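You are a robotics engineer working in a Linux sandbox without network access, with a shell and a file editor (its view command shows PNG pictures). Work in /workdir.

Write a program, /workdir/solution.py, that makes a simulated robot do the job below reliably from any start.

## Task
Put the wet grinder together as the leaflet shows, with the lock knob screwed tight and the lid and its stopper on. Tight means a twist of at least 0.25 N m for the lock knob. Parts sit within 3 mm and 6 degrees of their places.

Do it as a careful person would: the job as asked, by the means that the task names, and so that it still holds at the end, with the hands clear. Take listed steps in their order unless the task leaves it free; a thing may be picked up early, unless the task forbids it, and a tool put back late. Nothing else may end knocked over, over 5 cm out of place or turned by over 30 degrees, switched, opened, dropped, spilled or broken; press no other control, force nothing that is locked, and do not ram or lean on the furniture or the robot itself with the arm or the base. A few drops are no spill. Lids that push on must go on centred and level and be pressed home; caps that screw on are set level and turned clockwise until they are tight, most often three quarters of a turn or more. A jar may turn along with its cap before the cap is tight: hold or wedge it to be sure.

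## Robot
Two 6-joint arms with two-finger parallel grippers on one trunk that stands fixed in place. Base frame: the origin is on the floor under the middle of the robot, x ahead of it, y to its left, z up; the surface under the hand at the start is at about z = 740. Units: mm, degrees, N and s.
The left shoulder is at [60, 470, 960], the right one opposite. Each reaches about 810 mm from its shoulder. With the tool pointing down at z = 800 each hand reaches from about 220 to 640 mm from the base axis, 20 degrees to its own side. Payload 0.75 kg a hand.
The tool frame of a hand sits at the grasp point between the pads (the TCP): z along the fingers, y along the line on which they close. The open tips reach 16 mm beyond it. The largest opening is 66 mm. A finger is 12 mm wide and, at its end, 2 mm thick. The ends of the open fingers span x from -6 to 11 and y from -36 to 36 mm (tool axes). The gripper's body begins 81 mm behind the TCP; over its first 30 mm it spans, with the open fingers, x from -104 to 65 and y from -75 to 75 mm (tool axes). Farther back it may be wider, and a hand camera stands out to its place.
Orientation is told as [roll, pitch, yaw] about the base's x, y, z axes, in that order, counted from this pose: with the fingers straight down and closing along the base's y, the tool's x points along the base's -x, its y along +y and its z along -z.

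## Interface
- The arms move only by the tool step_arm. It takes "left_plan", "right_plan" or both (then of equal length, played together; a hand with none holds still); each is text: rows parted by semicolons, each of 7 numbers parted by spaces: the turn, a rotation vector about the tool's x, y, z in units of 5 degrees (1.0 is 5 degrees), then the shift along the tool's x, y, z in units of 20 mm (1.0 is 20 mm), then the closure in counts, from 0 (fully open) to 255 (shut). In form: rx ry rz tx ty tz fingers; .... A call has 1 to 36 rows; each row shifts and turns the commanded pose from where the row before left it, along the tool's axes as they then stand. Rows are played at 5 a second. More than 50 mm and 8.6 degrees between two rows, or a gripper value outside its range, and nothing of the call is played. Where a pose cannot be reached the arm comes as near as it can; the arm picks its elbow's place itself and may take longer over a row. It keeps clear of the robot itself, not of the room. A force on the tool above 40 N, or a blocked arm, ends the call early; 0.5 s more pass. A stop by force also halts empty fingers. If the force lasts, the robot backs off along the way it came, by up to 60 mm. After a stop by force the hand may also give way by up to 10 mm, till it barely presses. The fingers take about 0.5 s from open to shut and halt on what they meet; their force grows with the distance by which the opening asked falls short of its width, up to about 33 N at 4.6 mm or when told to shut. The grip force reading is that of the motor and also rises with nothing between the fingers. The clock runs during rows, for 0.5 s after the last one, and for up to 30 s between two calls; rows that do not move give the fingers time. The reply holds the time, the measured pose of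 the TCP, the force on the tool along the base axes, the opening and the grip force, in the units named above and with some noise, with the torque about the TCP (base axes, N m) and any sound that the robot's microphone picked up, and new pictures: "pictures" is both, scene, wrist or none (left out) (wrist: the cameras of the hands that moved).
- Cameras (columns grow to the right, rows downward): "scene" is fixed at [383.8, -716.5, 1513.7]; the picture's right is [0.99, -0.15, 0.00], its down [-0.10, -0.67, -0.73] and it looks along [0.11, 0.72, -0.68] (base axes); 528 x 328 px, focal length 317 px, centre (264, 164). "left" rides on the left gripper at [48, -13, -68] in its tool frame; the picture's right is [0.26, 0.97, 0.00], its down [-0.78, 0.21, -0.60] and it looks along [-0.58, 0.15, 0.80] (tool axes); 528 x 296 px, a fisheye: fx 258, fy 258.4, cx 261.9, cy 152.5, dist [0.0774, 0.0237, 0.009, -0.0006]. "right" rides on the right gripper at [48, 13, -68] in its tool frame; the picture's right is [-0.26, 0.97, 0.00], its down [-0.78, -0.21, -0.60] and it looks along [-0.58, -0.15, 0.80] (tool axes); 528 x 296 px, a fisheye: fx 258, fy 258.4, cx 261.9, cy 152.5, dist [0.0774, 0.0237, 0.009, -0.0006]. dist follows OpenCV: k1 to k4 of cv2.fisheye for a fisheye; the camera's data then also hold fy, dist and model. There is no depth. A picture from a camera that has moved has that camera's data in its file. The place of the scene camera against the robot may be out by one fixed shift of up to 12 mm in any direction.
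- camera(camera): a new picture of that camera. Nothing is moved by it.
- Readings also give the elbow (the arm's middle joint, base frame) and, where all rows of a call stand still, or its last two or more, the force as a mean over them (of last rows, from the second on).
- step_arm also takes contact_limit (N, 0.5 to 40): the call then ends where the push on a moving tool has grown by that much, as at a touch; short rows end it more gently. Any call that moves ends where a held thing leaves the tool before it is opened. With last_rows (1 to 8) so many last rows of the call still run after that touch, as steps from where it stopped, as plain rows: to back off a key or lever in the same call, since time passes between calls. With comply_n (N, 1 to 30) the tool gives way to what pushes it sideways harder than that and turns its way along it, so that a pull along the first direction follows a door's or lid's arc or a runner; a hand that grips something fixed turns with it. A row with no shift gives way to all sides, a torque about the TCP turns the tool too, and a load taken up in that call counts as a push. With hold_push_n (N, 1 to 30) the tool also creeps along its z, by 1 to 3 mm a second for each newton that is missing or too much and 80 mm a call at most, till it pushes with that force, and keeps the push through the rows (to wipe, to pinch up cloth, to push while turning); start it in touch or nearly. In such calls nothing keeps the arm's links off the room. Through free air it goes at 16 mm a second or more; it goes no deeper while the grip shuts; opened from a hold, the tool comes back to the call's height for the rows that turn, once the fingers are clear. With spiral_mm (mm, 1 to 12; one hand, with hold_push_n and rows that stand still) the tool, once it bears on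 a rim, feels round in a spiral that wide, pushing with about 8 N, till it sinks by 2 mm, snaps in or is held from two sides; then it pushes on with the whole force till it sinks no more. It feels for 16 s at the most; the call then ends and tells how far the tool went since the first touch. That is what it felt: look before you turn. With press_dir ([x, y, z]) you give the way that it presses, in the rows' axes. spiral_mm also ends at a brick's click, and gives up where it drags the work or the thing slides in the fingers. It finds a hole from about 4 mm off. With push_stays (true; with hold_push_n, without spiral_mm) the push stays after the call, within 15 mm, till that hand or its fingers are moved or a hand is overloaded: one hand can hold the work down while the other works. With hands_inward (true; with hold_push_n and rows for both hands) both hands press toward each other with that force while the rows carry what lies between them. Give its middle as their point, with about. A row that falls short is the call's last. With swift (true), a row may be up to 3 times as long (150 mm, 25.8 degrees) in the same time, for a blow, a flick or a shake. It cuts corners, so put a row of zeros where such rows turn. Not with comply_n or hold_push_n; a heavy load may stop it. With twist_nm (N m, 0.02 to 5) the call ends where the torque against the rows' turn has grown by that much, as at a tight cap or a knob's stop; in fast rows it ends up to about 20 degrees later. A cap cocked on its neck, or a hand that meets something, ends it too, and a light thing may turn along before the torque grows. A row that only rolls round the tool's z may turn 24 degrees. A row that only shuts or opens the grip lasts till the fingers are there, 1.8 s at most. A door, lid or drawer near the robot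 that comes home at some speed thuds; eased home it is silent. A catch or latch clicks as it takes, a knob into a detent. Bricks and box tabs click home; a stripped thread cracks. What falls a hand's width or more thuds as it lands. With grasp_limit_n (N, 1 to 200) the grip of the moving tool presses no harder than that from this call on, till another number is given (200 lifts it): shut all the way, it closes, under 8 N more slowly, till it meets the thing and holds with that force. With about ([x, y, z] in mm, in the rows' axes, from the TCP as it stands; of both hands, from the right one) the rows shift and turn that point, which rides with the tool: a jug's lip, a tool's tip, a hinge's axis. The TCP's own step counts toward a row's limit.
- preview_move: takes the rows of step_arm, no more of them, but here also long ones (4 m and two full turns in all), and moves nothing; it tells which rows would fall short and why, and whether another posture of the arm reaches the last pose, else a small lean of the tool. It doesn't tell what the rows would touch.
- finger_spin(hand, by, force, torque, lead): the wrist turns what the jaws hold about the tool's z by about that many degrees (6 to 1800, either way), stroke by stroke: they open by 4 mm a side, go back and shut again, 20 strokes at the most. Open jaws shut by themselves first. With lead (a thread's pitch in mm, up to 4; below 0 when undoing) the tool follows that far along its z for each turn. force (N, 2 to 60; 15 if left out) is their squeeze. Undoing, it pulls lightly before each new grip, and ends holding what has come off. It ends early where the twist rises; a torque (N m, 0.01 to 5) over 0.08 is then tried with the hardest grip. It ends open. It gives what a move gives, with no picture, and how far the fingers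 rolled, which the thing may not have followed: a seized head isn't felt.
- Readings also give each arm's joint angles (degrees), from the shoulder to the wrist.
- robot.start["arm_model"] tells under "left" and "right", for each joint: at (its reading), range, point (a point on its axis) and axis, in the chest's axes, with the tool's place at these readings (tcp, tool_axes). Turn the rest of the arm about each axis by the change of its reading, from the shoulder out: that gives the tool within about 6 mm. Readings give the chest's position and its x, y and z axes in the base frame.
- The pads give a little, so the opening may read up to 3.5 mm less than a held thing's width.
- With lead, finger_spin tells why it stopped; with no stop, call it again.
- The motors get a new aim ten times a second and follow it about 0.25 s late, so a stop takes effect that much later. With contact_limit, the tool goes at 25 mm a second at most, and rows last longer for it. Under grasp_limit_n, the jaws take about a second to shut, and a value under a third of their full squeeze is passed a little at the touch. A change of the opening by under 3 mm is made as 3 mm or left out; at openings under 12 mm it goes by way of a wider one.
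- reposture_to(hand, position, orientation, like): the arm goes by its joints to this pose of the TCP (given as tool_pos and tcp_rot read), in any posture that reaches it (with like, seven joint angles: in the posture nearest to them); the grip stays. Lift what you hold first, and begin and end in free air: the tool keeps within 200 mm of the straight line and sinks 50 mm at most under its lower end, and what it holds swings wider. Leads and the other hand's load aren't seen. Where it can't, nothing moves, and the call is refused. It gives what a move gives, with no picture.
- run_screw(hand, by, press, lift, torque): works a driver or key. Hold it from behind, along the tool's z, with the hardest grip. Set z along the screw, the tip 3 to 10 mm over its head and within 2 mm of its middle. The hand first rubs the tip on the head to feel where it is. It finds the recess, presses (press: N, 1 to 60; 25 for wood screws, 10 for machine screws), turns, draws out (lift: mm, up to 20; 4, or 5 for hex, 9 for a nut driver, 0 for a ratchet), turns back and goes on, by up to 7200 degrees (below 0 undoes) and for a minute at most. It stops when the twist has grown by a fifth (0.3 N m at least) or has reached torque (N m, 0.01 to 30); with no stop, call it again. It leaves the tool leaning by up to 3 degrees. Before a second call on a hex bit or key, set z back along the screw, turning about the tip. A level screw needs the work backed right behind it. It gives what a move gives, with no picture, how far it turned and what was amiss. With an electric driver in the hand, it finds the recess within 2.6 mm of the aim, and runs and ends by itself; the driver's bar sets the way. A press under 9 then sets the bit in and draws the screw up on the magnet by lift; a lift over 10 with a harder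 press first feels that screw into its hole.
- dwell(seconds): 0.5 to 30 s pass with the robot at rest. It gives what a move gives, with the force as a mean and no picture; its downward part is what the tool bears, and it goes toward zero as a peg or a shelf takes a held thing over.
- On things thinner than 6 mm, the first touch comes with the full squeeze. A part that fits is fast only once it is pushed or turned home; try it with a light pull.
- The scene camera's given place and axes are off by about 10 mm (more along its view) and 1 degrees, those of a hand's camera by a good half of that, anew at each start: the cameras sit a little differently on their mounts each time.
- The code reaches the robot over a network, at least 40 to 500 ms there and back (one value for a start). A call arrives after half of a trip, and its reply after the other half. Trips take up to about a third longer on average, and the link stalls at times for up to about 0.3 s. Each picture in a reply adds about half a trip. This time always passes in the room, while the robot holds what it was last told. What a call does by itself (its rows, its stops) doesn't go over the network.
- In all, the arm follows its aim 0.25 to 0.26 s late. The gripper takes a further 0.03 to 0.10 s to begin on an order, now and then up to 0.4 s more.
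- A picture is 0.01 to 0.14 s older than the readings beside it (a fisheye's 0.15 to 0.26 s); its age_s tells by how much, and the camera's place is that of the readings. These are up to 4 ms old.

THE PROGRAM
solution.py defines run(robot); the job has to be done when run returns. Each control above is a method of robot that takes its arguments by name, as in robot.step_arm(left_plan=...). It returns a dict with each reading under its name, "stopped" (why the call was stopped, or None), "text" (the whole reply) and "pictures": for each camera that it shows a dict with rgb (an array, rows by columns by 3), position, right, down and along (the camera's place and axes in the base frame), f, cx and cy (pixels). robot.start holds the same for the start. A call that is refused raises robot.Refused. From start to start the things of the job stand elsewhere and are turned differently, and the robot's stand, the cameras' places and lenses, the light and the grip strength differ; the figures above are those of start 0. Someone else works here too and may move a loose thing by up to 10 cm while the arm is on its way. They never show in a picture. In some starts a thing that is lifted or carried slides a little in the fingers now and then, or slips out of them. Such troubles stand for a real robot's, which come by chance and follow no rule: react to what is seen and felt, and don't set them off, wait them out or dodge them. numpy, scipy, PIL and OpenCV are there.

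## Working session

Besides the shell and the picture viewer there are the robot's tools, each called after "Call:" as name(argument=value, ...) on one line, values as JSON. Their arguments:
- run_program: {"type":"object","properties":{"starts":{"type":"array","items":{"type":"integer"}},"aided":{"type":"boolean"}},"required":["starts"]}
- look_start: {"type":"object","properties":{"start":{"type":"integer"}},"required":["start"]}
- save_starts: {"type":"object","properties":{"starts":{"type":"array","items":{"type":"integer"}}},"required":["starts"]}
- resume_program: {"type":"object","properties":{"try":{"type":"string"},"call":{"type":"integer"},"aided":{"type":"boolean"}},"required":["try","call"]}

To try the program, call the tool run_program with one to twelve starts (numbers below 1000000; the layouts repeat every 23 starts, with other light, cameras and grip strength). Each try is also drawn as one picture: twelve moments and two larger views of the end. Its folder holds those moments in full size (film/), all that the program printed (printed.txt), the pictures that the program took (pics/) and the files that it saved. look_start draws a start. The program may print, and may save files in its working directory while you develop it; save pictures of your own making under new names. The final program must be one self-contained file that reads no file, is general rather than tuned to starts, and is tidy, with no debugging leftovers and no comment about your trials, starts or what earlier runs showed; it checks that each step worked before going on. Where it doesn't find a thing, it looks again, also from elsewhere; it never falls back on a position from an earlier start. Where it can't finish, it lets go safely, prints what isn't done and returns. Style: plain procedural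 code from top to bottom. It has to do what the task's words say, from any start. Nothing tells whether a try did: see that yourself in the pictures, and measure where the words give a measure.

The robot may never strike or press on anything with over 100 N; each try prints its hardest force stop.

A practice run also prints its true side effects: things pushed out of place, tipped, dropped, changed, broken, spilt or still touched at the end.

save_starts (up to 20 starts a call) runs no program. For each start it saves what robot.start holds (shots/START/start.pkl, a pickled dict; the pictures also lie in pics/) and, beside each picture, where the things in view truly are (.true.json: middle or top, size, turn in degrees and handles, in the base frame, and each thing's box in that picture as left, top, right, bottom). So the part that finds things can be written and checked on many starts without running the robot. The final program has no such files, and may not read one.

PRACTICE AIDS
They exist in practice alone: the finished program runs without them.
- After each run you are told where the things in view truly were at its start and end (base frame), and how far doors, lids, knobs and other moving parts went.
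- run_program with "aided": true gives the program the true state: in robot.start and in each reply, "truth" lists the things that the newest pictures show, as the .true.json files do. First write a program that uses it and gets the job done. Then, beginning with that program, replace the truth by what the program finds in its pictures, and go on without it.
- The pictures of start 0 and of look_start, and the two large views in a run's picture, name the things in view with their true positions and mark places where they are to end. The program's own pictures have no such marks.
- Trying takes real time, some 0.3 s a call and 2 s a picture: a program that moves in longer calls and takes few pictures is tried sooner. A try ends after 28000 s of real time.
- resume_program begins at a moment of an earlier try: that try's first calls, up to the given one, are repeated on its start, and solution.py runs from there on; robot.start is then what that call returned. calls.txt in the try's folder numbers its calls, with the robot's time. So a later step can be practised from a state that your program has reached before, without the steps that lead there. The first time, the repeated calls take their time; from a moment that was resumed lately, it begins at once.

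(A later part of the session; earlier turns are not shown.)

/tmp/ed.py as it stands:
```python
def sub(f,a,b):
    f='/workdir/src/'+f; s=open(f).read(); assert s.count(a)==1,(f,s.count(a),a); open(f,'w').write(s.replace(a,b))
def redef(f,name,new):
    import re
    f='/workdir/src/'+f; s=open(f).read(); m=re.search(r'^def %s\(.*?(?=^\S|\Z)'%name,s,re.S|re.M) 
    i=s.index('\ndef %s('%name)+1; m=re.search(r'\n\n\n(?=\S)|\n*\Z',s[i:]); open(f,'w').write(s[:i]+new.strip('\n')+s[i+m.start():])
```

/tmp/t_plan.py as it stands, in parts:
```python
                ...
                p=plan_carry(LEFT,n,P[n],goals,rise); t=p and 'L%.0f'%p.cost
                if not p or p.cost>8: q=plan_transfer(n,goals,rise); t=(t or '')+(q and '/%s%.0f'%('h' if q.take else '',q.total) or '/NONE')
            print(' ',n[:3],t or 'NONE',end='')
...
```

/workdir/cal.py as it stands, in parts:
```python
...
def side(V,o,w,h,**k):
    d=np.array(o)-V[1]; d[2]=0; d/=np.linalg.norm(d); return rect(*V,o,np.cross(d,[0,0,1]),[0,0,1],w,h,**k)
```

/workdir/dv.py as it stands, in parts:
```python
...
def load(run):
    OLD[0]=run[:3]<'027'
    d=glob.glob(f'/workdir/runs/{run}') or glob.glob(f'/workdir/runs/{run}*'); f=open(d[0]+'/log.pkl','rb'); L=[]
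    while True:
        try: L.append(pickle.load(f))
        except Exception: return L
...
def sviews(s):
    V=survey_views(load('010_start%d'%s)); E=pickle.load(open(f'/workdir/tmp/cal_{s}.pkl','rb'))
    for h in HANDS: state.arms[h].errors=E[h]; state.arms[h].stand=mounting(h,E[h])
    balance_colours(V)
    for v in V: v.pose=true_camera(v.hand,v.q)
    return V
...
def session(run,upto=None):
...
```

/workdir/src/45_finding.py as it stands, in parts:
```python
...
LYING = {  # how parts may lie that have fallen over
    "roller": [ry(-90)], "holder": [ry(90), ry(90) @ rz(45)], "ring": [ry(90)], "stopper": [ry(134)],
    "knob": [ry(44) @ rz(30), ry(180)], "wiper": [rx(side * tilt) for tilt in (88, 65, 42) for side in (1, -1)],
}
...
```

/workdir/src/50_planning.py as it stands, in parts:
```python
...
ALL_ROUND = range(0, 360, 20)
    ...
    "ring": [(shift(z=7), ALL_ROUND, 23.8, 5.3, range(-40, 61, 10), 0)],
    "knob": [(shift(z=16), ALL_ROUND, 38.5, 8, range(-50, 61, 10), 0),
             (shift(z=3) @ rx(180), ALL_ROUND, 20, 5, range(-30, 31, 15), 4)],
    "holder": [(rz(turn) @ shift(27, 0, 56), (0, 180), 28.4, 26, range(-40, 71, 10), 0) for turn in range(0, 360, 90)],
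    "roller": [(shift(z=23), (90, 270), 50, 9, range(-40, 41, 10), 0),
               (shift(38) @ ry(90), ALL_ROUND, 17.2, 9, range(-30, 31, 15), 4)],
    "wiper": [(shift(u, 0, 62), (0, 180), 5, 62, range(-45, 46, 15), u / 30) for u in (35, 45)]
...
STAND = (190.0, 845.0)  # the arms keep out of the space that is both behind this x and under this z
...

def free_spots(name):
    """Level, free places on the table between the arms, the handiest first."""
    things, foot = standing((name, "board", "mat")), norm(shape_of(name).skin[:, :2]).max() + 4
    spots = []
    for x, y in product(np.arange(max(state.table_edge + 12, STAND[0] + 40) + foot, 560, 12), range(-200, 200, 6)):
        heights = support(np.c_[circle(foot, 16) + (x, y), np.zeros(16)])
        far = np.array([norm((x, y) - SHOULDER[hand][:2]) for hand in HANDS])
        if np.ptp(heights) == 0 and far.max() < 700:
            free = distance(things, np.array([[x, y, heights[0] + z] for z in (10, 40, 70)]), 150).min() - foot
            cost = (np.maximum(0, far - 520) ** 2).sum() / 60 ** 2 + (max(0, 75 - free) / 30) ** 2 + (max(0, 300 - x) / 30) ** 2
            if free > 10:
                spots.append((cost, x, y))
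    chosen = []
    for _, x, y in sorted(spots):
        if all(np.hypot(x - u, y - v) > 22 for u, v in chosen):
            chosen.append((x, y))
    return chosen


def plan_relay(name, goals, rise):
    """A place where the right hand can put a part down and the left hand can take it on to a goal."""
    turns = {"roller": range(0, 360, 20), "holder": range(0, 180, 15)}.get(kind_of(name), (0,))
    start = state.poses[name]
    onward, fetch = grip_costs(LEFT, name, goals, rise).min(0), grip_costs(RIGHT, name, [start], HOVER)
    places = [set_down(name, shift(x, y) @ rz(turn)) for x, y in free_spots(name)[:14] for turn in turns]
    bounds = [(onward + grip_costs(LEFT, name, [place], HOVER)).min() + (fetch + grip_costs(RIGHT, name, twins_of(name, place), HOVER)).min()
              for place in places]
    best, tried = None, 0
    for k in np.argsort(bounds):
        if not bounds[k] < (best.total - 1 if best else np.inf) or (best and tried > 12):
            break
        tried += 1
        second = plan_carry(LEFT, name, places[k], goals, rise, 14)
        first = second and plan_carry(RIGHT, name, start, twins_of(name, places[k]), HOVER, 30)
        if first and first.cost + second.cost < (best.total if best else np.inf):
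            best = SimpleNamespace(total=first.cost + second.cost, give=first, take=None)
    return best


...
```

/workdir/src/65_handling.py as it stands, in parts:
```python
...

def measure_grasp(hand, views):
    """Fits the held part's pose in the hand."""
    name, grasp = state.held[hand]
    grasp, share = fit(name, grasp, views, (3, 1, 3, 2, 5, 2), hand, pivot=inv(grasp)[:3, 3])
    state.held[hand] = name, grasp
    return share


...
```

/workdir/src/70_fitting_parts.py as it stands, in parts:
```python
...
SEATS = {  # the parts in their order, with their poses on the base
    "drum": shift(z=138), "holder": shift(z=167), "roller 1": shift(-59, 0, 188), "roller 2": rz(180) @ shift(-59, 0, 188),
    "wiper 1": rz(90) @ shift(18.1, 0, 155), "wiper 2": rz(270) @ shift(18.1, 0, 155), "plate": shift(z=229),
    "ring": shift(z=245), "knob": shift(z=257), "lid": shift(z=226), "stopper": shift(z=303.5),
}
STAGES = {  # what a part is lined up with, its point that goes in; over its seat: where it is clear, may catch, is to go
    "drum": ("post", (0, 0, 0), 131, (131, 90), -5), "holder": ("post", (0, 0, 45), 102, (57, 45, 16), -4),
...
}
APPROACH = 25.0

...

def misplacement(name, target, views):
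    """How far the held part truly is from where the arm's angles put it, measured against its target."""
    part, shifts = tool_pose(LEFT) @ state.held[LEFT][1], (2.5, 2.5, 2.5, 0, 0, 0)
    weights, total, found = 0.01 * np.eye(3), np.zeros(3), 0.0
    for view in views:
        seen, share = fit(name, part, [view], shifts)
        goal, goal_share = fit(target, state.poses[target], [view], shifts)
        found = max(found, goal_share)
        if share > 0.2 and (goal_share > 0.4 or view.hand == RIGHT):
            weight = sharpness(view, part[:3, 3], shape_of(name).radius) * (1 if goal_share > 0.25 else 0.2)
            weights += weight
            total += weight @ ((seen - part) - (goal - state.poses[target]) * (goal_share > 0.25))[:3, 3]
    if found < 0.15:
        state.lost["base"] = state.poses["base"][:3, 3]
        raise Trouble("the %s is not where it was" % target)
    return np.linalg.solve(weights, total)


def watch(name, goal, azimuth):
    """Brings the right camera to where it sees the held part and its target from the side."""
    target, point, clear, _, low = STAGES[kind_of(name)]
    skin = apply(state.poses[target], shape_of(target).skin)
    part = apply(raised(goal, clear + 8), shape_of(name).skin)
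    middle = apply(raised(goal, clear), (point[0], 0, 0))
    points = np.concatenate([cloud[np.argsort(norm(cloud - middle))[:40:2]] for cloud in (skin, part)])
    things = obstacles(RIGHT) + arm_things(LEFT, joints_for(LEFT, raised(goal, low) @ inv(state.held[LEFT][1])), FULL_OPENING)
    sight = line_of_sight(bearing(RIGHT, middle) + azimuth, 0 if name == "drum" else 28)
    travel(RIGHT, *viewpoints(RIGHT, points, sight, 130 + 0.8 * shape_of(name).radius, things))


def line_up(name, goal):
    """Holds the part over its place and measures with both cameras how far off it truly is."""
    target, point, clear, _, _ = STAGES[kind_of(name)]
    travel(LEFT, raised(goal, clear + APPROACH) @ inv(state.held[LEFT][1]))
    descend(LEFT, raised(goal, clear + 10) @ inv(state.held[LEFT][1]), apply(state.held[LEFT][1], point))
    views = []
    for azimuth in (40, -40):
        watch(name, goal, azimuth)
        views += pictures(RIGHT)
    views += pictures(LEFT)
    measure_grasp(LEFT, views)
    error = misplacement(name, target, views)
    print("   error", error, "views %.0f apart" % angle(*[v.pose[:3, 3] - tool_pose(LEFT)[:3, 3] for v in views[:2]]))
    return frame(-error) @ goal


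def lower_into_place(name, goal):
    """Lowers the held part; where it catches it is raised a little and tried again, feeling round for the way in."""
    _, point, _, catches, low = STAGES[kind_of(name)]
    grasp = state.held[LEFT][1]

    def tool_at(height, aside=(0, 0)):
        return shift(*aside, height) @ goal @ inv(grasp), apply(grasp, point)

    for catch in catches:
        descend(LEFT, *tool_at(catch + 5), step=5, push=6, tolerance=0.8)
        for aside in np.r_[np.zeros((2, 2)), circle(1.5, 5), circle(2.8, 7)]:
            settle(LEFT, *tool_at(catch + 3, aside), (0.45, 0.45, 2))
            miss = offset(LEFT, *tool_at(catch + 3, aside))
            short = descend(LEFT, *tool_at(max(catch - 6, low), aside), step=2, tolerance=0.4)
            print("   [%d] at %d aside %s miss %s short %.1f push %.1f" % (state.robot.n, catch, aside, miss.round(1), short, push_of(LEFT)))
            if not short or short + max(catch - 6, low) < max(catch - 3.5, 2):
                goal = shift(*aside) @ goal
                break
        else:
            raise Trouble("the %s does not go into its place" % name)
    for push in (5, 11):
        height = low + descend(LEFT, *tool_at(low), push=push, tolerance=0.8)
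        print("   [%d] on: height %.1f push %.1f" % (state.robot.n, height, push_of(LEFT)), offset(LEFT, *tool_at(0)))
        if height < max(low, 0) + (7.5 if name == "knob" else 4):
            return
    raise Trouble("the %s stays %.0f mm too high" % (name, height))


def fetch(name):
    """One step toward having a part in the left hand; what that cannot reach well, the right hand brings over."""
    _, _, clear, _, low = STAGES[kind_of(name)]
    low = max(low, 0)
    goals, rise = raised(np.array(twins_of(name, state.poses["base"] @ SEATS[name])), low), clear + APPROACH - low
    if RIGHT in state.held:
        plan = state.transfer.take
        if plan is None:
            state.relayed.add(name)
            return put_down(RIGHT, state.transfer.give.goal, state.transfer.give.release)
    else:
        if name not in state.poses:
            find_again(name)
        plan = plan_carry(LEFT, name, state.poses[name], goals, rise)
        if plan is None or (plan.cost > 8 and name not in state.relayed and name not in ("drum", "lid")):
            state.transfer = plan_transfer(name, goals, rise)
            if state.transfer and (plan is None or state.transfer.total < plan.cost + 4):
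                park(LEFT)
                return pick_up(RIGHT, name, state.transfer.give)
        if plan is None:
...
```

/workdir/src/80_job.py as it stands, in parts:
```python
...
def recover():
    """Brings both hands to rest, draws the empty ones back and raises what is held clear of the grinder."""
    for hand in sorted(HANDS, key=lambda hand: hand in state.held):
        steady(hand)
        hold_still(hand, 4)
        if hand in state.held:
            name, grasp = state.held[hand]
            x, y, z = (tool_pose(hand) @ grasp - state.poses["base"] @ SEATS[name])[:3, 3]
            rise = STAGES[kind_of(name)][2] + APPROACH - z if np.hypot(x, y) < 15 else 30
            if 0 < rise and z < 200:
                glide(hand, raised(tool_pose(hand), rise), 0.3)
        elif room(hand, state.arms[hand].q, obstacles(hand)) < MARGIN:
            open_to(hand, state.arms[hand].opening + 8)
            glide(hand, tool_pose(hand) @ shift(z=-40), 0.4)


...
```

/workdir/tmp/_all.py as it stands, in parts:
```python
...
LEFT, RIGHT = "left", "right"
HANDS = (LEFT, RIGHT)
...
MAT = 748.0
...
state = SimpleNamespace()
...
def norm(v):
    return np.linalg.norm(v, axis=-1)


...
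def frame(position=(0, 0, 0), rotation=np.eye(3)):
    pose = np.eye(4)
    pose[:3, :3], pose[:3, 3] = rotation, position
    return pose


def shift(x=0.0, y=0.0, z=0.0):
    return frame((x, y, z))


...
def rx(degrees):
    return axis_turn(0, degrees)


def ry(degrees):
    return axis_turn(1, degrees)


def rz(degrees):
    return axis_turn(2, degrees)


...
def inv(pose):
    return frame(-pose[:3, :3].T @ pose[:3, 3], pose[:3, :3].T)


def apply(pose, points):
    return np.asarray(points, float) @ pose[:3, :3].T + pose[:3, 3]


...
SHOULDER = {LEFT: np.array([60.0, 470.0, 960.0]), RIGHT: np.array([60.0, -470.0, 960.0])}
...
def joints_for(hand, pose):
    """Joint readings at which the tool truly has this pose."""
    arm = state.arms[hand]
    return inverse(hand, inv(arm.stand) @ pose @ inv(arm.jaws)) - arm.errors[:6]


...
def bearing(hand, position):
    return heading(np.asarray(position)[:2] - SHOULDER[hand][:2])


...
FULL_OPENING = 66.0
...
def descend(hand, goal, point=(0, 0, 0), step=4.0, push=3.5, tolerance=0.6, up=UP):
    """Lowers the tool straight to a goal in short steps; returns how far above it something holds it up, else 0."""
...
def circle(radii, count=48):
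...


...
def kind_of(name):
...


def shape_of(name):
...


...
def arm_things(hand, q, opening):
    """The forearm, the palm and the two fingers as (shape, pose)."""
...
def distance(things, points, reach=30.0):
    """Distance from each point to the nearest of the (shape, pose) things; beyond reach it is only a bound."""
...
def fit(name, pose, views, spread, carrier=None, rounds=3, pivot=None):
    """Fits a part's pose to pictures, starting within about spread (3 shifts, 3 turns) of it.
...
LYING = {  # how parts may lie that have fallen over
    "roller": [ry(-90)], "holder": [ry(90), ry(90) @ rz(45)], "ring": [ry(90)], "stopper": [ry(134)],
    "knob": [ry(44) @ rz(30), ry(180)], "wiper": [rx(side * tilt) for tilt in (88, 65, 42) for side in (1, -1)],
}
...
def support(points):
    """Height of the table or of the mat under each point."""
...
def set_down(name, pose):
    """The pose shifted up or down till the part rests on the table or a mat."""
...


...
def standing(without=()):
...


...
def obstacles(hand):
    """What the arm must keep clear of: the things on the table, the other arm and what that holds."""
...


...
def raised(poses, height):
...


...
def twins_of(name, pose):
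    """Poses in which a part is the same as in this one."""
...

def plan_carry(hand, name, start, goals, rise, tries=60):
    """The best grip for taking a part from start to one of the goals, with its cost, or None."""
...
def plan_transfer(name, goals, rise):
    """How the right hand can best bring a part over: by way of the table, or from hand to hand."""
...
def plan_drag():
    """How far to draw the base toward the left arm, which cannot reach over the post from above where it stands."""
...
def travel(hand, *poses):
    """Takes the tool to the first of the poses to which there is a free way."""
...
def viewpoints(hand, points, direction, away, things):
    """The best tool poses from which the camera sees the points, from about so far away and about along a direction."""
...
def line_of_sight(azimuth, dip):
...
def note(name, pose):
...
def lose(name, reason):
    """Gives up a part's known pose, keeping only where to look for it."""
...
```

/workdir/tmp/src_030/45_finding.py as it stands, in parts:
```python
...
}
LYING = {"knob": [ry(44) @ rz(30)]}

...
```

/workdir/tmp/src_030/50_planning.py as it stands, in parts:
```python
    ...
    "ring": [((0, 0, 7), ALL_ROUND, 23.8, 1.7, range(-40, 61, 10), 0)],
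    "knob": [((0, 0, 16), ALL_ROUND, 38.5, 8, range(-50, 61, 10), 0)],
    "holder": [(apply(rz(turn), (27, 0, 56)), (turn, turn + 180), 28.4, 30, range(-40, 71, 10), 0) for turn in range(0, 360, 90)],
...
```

```bash
cd /workdir; python3 - <<'EOF'
exec(open('/tmp/ed.py').read())
f='70_fitting_parts.py'
s=open('src/'+f).read(); i=s.index('STAGES = {'); j=s.index('APPROACH = ')
s=s[:i]+'''

def stage(target, point, clear, catches, low, highest):
    """What a part is lined up with, and its point that goes in; heights over its seat at which it is still clear,
    at which it may catch, down to which it is sent, and up to which it counts as being in."""
    return SimpleNamespace(target=target, point=point, clear=clear, catches=catches, low=low, highest=highest)


STAGES = {
    "drum": stage("post", (0, 0, 0), 131, (131, 90), -5, 6), "holder": stage("post", (0, 0, 45), 102, (57, 45, 16), -4, 4),
    "roller": stage("holder", (38, 0, 0), 50, (50,), 21, 31), "wiper": stage("holder", (4, 0, 22), 52, (52,), -4, 4),
    "plate": stage("post", (0, 0, 0), 40, (40,), 3, 7), "ring": stage("post", (0, 0, 0), 24, (24,), 3, 7),
    "knob": stage("post", (0, 0, 0), 12, (15,), 3, 10.5), "lid": stage("drum", (0, 0, 0), 55, (8,), -5, 4),
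    "stopper": stage("lid", (0, 0, 0), 11, (11,), -4, 4),
}
'''+s[j:]
open('src/'+f,'w').write(s)
redef(f,'watch','''def watch(name, goal, azimuth):
    """Brings the right camera to where it sees the held part and its target from the side."""
    step = STAGES[kind_of(name)]
    skin = apply(state.poses[step.target], shape_of(step.target).skin)
    part = apply(raised(goal, step.clear + 8), shape_of(name).skin)
    middle = apply(raised(goal, step.clear), (step.point[0], 0, 0))
    points = np.concatenate([cloud[np.argsort(norm(cloud - middle))[:40:2]] for cloud in (skin, part)])
    lowered = joints_for(LEFT, raised(goal, step.low) @ inv(state.held[LEFT][1]))
    things = obstacles(RIGHT) + arm_things(LEFT, lowered, FULL_OPENING)
    sight = line_of_sight(bearing(RIGHT, middle) + azimuth, 0 if name == "drum" else 28)
    travel(RIGHT, *viewpoints(RIGHT, points, sight, 130 + 0.8 * shape_of(name).radius, things))
''')
sub(f,'''    target, point, clear, _, _ = STAGES[kind_of(name)]
    travel(LEFT, raised(goal, clear + APPROACH) @ inv(state.held[LEFT][1]))
    descend(LEFT, raised(goal, clear + 10) @ inv(state.held[LEFT][1]), apply(state.held[LEFT][1], point))
''','''    step, grasp = STAGES[kind_of(name)], state.held[LEFT][1]
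    travel(LEFT, raised(goal, step.clear + APPROACH) @ inv(grasp))
    descend(LEFT, raised(goal, step.clear + 10) @ inv(grasp), apply(grasp, step.point))
''')
sub(f,'misplacement(name, target, views)\n    print','misplacement(name, step.target, views)\n    print')
sub(f,'''    _, point, _, catches, low = STAGES[kind_of(name)]
    grasp = state.held[LEFT][1]
''','''    step, grasp = STAGES[kind_of(name)], state.held[LEFT][1]
''')
sub(f,'apply(grasp, point)\n\n    for catch in catches:','apply(grasp, step.point)\n\n    for catch in step.catches:\n        under = max(catch - 6, step.low)')
sub(f,'*tool_at(max(catch - 6, low), aside)','*tool_at(under, aside)')
sub(f,'short + max(catch - 6, low) <','short + under <')
sub(f,'height = low + descend(LEFT, *tool_at(low),','height = step.low + descend(LEFT, *tool_at(step.low),')
sub(f,'if height < max(low, 0) + (7.5 if name == "knob" else 4):','if height < step.highest:')
sub(f,'''    _, _, clear, _, low = STAGES[kind_of(name)]
    low = max(low, 0)
    goals, rise = raised(np.array(twins_of(name, state.poses["base"] @ SEATS[name])), low), clear + APPROACH - low
''','''    low = max(STAGES[kind_of(name)].low, 0)
    goals = raised(np.array(twins_of(name, state.poses["base"] @ SEATS[name])), low)
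    rise = STAGES[kind_of(name)].clear + APPROACH - low
''')
sub('80_job.py','STAGES[kind_of(name)][2]','STAGES[kind_of(name)].clear')
redef('65_handling.py','measure_grasp','''def measure_grasp(hand, views):
    """Fits the held part's pose in the hand, whose own camera sees a wiper only edge on."""
    name, grasp = state.held[hand]
    spread = (5, 1, 5, 2, 7, 2) if len(views) > 1 else (1, 0.3, 1, 0.4, 1, 0.4) if kind_of(name) == "wiper" else (3, 1, 3, 2, 5, 2)
    state.held[hand] = name, fit(name, grasp, views, spread, hand, pivot=inv(grasp)[:3, 3])[0]
''')
for f in ('/tmp/t_plan.py','/tmp/t_h.py'):
    s=open(f).read().replace("_,_,clear,_,low=STAGES[kind_of(n)];","clear,low=STAGES[kind_of(n)].clear,STAGES[kind_of(n)].low;").replace("P=state.poses\n","P=state.poses; note('board',P['board'])\n"); open(f,'w').write(s)
EOF
cat > /tmp/t_top.py <<'EOF'
"plans for toppled parts near their starting places"
exec(open('/workdir/dv.py').read())
kinds=sys.argv[1].split(','); rng=np.random.default_rng(0); R={}
for s in map(int,sys.argv[2:]):
    if glob.glob('runs/012_start%d'%s): session('012_start%d'%s)
    else: sviews(s)
    state.poses,state.table_edge=pickle.load(open(f'tmp/poses_{s}.pkl','rb')); P=state.poses; note('board',P['board'])
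    note('base',frame(plan_drag())@P['base']); B=P['base']
    for n in SEATS:
        S=STAGES[kind_of(n)]; low=max(S.low,0); goals,rise=raised(np.array(twins_of(n,B@SEATS[n])),low),S.clear+APPROACH-low
        if kind_of(n) in kinds and not n.endswith('2'):
            home=apply(P[n],shape_of(n).middle)
            for k,ly in enumerate(LYING[kind_of(n)]):
                for rep in range(3):
                    for _ in range(100):
                        T=rz(rng.uniform(0,360))@ly; T=set_down(n,frame(home+rng.normal(0,22,3)-apply(T,shape_of(n).middle))@T)
                        if distance(standing([n,'board','mat','racks']),apply(T,shape_of(n).skin)).min()>3: break
                    P[n]=T; t0=time.time()
                    p=plan_carry(LEFT,n,T,goals,rise); t=p and 'L%.0f'%p.cost
                    if not p or p.cost>8: q=plan_transfer(n,goals,rise); t=(t or '')+(q and '%s%.0f'%('h' if q.take else 'r',q.total) or '-')
                    R.setdefault((n,k),[]).append(t+('(%.0fs)'%(time.time()-t0) if time.time()-t0>8 else ''))
        P[n]=B@SEATS[n]
for k,v in R.items(): print(k,' '.join(v))
EOF
export OMP_NUM_THREADS=1; (python3 /tmp/t_top.py roller,wiper 0 1 5 9 > /tmp/p1.txt 2>&1 & python3 /tmp/t_top.py holder,ring,knob,stopper 0 1 5 9 > /tmp/p2.txt 2>&1; wait); cat /tmp/p1.txt /tmp/p2.txt
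```

```text
('roller 1', 0) h10 h10 h10 h9 h9 h9 h9 h9 h9 h9 h9 h9
('wiper 1', 0) h11 h7 h15 h8 h7 h7 h7 h7 - h13 h7 h7
('wiper 1', 1) h9 - h8 h7 h8 h8 - h7 h15 h7 h11 h8
('wiper 1', 2) h9 h8 - - h11 h9 h8 h8 - h10 h7 h8
('wiper 1', 3) h9 h9 h9 h8 - h8 - h9 h10 h9 - h8
('wiper 1', 4) h11 - h11 h18 h10 h10 - - h11 - - h10
('wiper 1', 5) h12 h15 h11 h11 h15 h14 h10 h17 h11 h12 h11 h11
('holder', 0) r7 - r9 h18 - r8 - r5 - h8 - -
('holder', 1) h13 h13 - r17 - - - h13 - r12 h14 r13
('ring', 0) r13 r15 - - - r11 - r15 r13 - - r12
('knob', 0) r3 r2 r2 r3 r2 r3 r2 r4 r3 r4 r3 r4
('knob', 1) -(15s) -(24s) -(26s) -(31s) -(20s) -(20s) -(24s) -(23s) -(19s) -(26s) -(23s) -(20s)
('stopper', 0) h11 h11 h11 h10 h10 h12 h11 h10 h11 h10 h11 h13
```

```bash
cd /workdir; python3 - <<'EOF'
exec(open('/tmp/ed.py').read())
f='50_planning.py'
sub(f,'''range(-50, 61, 10), 0),
             (shift(z=3) @ rx(180), ALL_ROUND, 20, 5, range(-30, 31, 15), 4)],''','range(-50, 61, 10), 0)],')
sub(f,'''for turn in range(0, 360, 90)],
    "roller"''','''for turn in range(0, 360, 90)]
              + [(rz(turn) @ shift(26, 0, 28) @ ry(90), (0, 180), 28.4, 7, range(-45, 46, 15), 4) for turn in range(0, 360, 90)],
    "roller"''')
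f='45_finding.py'
sub(f,'"roller": [ry(-90)]','"roller": [ry(-90), ry(54)]')
sub(f,'[ry(44) @ rz(30), ry(180)]','[ry(44) @ rz(30)]')
sub('70_fitting_parts.py','''        if plan is None:
            lose(name''','''        if plan is None:
            if name.endswith("1"):
                twin = kind_of(name) + " 2"
                state.poses[name], state.poses[twin] = state.poses[twin], state.poses[name]
            lose(name''')
EOF
export OMP_NUM_THREADS=1; sed -i "s/not n.endswith('2')/not n.endswith('1' if kind_of(n)=='wiper' else '2')/" /tmp/t_top.py; (python3 /tmp/t_top.py roller,wiper 0 1 5 9 > /tmp/p1.txt 2>&1 & python3 /tmp/t_top.py holder 0 1 5 9 > /tmp/p2.txt 2>&1; wait); cat /tmp/p1.txt /tmp/p2.txt;  (python3 /tmp/t_plan.py all 0 1 2 3 4 5 6 7 8 9 10 > /tmp/p1.txt 2>&1 &  python3 /tmp/t_plan.py all 11 12 13 14 15 16 17 18 19 20 21 > /tmp/p2.txt 2>&1; wait); cat /tmp/p1.txt /tmp/p2.txt
```

```text
('roller 1', 0) h10 h10 h10 h9 h9 h9 h9 h9 h9 h9 h9 h9
('roller 1', 1) - h12 - h12 h13 - - h16 - - - -
('wiper 2', 0) h8 h8 h10 h8 h9 h10 h10 h10 h9 - h9 h10
('wiper 2', 1) h9 - h9 h11 h9 h9 h9 h9 h11 h9 h9 h9
('wiper 2', 2) h9 - h10 h14 h11 h9 h9 h10 h9 h9 h9 h13
('wiper 2', 3) h17 h13 h11 h11 h10 - h10 h10 h10 - h10 h11
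('wiper 2', 4) h12 h12 h12 h13 h12 h12 h10 h14 h11 h11 h12 h14
('wiper 2', 5) - h19 h15 h12 h12 h12 h12 h11 h15 h12 h10 h12
('holder', 0) r7 - h8 r8 r6 h11 h11 - r6 - r7 -
('holder', 1) h11 h11 h15 h11 r11 h11 h11 h11 h11 h12 h11(8s) h11
S 0 d 580->496   dru 3  hol /5  rol 3  rol 3  wip 7  wip 7  pla /1  rin /8  kno /2  lid 1  sto /2 15s
S 1 d 593->499   dru 3  hol /h5  rol 3  rol 4  wip 7  wip 7  pla /4  rin /13  kno /2  lid 1  sto /1 13s
S 2 d 552->499   dru 3  hol /h5  rol 2  rol 4  wip 7  wip 8  pla /5  rin /3  kno /4  lid 1  sto /5 15s
S 3 d 563->498   dru 3  hol /h7  rol 3  rol 3  wip 7  wip 7  pla /4  rin /1  kno /1  lid 1  sto /1 11s
S 4 d 588->499   dru 3  hol /h7  rol 3  rol 3  wip 7  wip 7  pla /2  rin /7  kno /2  lid 1  sto /1 12s
S 5 d 583->493   dru 3  hol /4  rol 3  rol 3  wip 7  wip 7  pla /2  rin /3  kno /2  lid 2  sto /1 11s
S 6 d 555->495   dru 3  hol /h6  rol 3  rol 2  wip 7  wip 7  pla /1  rin /1  kno /2  lid 1  sto /1 14s
S 7 d 574->499   dru 3  hol /h5  rol 3  rol 3  wip 7  wip 7  pla /1  rin /3  kno /4  lid 1  sto /2 13s
S 8 d 588->498   dru 3  hol /h15  rol 4  rol 3  wip 7  wip 7  pla /1  rin /1  kno /6  lid 1  sto /1 12s
S 9 d 562->491   dru 3  hol /h7  rol 3  rol 3  wip 6  wip 7  pla /2  rin /1  kno /3  lid 1  sto /2 13s
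S 10 d 563->491   dru 3  hol /3  rol 3  rol 4  wip 7  wip 8  pla /6  rin /7  kno /5  lid 2  sto /1 11s
S 11 d 591->496   dru 3  hol /2  rol 2  rol 4  wip 7  wip 7  pla /5  rin /7  kno /4  lid 1  sto /2 12s
S 12 d 590->495   dru 3  hol /h7  rol 3  rol 3  wip 7  wip 7  pla /4  rin /2  kno /6  lid 2  sto /2 14s
S 13 d 610->499   dru 3  hol /3  rol 3  rol 3  wip 7  wip 7  pla /9  rin /2  kno /5  lid 2  sto /2 13s
S 14 d 540->492   dru 3  hol /2  rol 3  rol 4  wip 7  wip 7  pla /3  rin /7  kno /4  lid 1  sto /1 12s
S 15 d 569->491   dru 3  hol /2  rol 3  rol 3  wip 7  wip 7  pla /12  rin /7  kno /12  lid 1  sto /2 13s
S 16 d 641->500   dru 3  hol /4  rol 2  rol 4  wip 7  wip 8  pla /6  rin /8  kno /9  lid 1  sto /4 15s
S 17 d 577->491   dru 3  hol /3  rol 4  rol 2  wip 7  wip 7  pla /2  rin /6  kno /2  lid 1  sto /1 11s
S 18 d 669->491   dru 3  hol /2  rol 3  rol 3  wip 7  wip 7  pla /7  rin /2  kno /6  lid 1  sto /2 14s
S 19 d 567->495   dru 3  hol /h7  rol 2  rol 4  wip 7  wip 7  pla /1  rin /5  kno /2  lid 1  sto /1 13s
S 20 d 605->492   dru 3  hol /h7  rol 3  rol 3  wip 7  wip 7  pla /1  rin /4  kno /3  lid 1  sto /1 12s
S 21 d 541->512   dru 3  hol /h6  rol 4  rol 3  wip 7  wip 8  pla /NONE  rin /7  kno /NONE  lid 1  sto /NONE 15s
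```

```bash
cd /workdir; python3 - <<'EOF'
exec(open('/tmp/ed.py').read())
f='50_planning.py'
redef(f,'free_spots','''def free_spots(name):
    """Level, free places on the table between the arms, the handiest first."""
    skin, things = shape_of(name).skin, standing((name, "board", "racks", "mat"))
    foot, radius = norm(skin[skin[:, 2] < 5, :2]).max() + 5, norm(skin[:, :2]).max()
    racks = [(shape_of("racks"), state.poses["racks"])] if "racks" in state.poses else []
    spots = []
    for x, y in product(np.arange(max(state.table_edge + 12, STAND[0] + 35) + foot, 560, 8), range(-230, 200, 6)):
        heights = support(np.c_[circle(foot, 16) + (x, y), np.zeros(16)])
        far = np.array([norm((x, y) - SHOULDER[hand][:2]) for hand in HANDS])
        if np.ptp(heights) == 0 and far.max() < 730 and distance(racks, np.array([[x, y, MAT + 2]]), 99).min() > foot + 3:
            free = distance(things, np.array([[x, y, heights[0] + z] for z in (10, 40, 70)]), 150).min() - radius
            cost = (np.maximum(0, far - 520) ** 2).sum() / 60 ** 2 + (max(0, 80 - free) / 30) ** 2 + (max(0, 300 - x) / 30) ** 2
            if free > 14:
                spots.append((cost, x, y))
    chosen = []
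    for _, x, y in sorted(spots):
        if all(np.hypot(x - u, y - v) > 22 for u, v in chosen):
            chosen.append((x, y))
    return chosen
''')
sub(f,'free_spots(name)[:14]','free_spots(name)[:20]')
sub(f,'{"roller": range(0, 360, 20), "holder": range(0, 180, 15)}.get(kind_of(name), (0,))','range(0, 180, 15) if name == "holder" else (0,)')
s=open('/tmp/t_plan.py').read()
s=s.replace("'/%s%.0f'%('h' if q.take else '',q.total)","'/%s%.0f%s'%('h' if q.take else '',q.total,'' if q.take else '@%d,%d'%tuple(q.give.goal[:2,3]))")
open('/tmp/t_plan.py','w').write(s)
EOF
export OMP_NUM_THREADS=1; (python3 /tmp/t_plan.py holder,plate,ring,knob,stopper 0 1 2 3 4 5 6 7 8 9 10 > /tmp/p1.txt 2>&1 &  python3 /tmp/t_plan.py holder,plate,ring,knob,stopper 11 12 13 14 15 16 17 18 19 20 21 > /tmp/p2.txt 2>&1; wait); cat /tmp/p1.txt /tmp/p2.txt
```

```text
S 0 d 580->496   hol /5@283,-32  pla /1@303,-50  rin /8@284,-56  kno /2@283,-32  sto /1@331,-68 11s
S 1 d 593->499   hol /h5  pla /4@287,-26  rin /13@268,-44  kno /2@283,-38  sto /1@315,-68 10s
S 2 d 552->499   hol /h5  pla /5@268,-80  rin /2@305,-80  kno /5@280,-80  sto /3@280,-80 11s
S 3 d 563->498   hol /h7  pla /4@311,-32  rin /1@316,-38  kno /1@291,-20  sto /1@339,-50 9s
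S 4 d 588->499   hol /h7  pla /2@311,-32  rin /7@292,-38  kno /2@283,-26  sto /1@339,-62 9s
S 5 d 583->493   hol /4@359,-2  pla /2@331,-20  rin /3@312,10  kno /1@287,-8  sto /1@335,-26 8s
S 6 d 555->495   hol /h6  pla /1@292,-74  rin /1@289,-56  kno /4@296,-56  sto /2@312,-62 11s
S 7 d 574->499   hol /h5  pla /2@315,-68  rin /3@280,-62  kno /4@287,-44  sto /1@295,-92 10s
S 8 d 588->498   hol /h15  pla /1@335,-32  rin /1@340,-26  kno /6@299,16  sto /1@363,-44 8s
S 9 d 562->491   hol /h7  pla /2@291,-44  rin /1@296,-50  kno /3@295,-56  sto /1@295,-62 11s
S 10 d 563->491   hol /3@343,-32  pla /5@291,-38  rin /7@288,-38  kno /5@287,-20  sto /1@335,-62 8s
S 11 d 591->496   hol /2@311,-56  pla /4@283,-56  rin /6@288,-74  kno /5@287,-44  sto /1@311,-80 10s
S 12 d 590->495   hol /h7  pla /4@287,-92  rin /2@284,-98  kno /6@283,-80  sto /2@283,-86 11s
S 13 d 610->499   hol /3@291,-44  pla /9@287,-68  rin /2@292,-74  kno /7@291,-80  sto /2@291,-86 10s
S 14 d 540->492   hol /2@339,-26  pla /3@319,-32  rin /7@292,-32  kno /5@299,4  sto /1@315,-38 9s
S 15 d 569->491   hol /3@387,-8  pla /12@287,-44  rin /7@316,-8  kno /12@267,16  sto /1@315,-20 9s
S 16 d 641->500   hol /4@291,-116  pla /6@287,-122  rin /8@284,-122  kno /9@307,-140  sto /3@307,-140 10s
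S 17 d 577->491   hol /3@359,-2  pla /2@331,-20  rin /6@336,-14  kno /1@287,4  sto /1@335,-26 8s
S 18 d 669->491   hol /2@279,-50  pla /7@299,-98  rin /2@288,-92  kno /5@279,-80  sto /2@287,-104 11s
S 19 d 567->495   hol /h7  pla /1@307,-38  rin /5@288,-14  kno /2@295,-50  sto /1@343,-62 10s
S 20 d 605->492   hol /h7  pla /1@307,-44  rin /5@280,-20  kno /3@279,-32  sto /1@287,-56 9s
S 21 d 541->512   hol /h6  pla /NONE  rin /6@273,-140  kno /11@280,-140  sto /5@312,-182 11s
```

```bash
cd /workdir && ls && wc -l src/*.py && cat mk.py && cat /tmp/ed.py /tmp/fresh.py /tmp/resume.py
```

```text
build.sh
cal.py
dv.py
errfit.py
geo.py
kba.py
lg.sh
lib0.py
mk.py
pics
runs
sfm.py
shots
solution.py
src
start0
t_cal.py
tmp
tools.py
   183 src/10_kinematics.py
   274 src/20_motion.py
   201 src/25_shapes.py
    63 src/30_camera.py
   138 src/35_calibration.py
   172 src/40_fitting.py
   163 src/45_finding.py
   280 src/50_planning.py
   135 src/55_travel.py
   122 src/60_survey.py
   201 src/65_handling.py
   140 src/70_fitting_parts.py
   193 src/80_job.py
    38 src/dev.py
  2303 total
"mk.py [run tag]: build solution.py with dev hooks; with a run and a checkpoint tag, embed that state for resume_program"
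import sys,glob,pickle,zlib,base64,ast
src=''.join(open(f).read() for f in sorted(glob.glob('/workdir/src/[0-9]*.py')))+open('/workdir/src/dev.py').read()
if len(sys.argv)>2:
    f=open(glob.glob('/workdir/runs/%s/log.pkl'%sys.argv[1])[0],'rb'); ck=None
    while True:
        try: n,k=pickle.load(f)
        except Exception: break
        if n=='checkpoint' and k['tag']==sys.argv[2]: ck=k
    st=ck['state']
    import numpy as np
    for a in st['arms'].values():
        for key,v in (('load',0.0),('bias',np.zeros((2,6))),('anchored',True)):
            if not hasattr(a,key): setattr(a,key,v)
    src+='RESUME=%r\n'%base64.b64encode(zlib.compress(pickle.dumps((ck['n'],st)))).decode(); print('call',ck['n'])
src+=open('/tmp/main.py').read(); ast.parse(src); open('/workdir/solution.py','w').write(src)
def sub(f,a,b):
    f='/workdir/src/'+f; s=open(f).read(); assert s.count(a)==1,(f,s.count(a),a); open(f,'w').write(s.replace(a,b))
def redef(f,name,new):
    import re
    f='/workdir/src/'+f; s=open(f).read(); m=re.search(r'^def %s\(.*?(?=^\S|\Z)'%name,s,re.S|re.M) 
    i=s.index('\ndef %s('%name)+1; m=re.search(r'\n\n\n(?=\S)|\n*\Z',s[i:]); open(f,'w').write(s[:i]+new.strip('\n')+s[i+m.start():])
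def run(robot):
    begin(Spy(robot)); tracing(); work()
def run(robot):
    restore(robot); tracing(); work()
```

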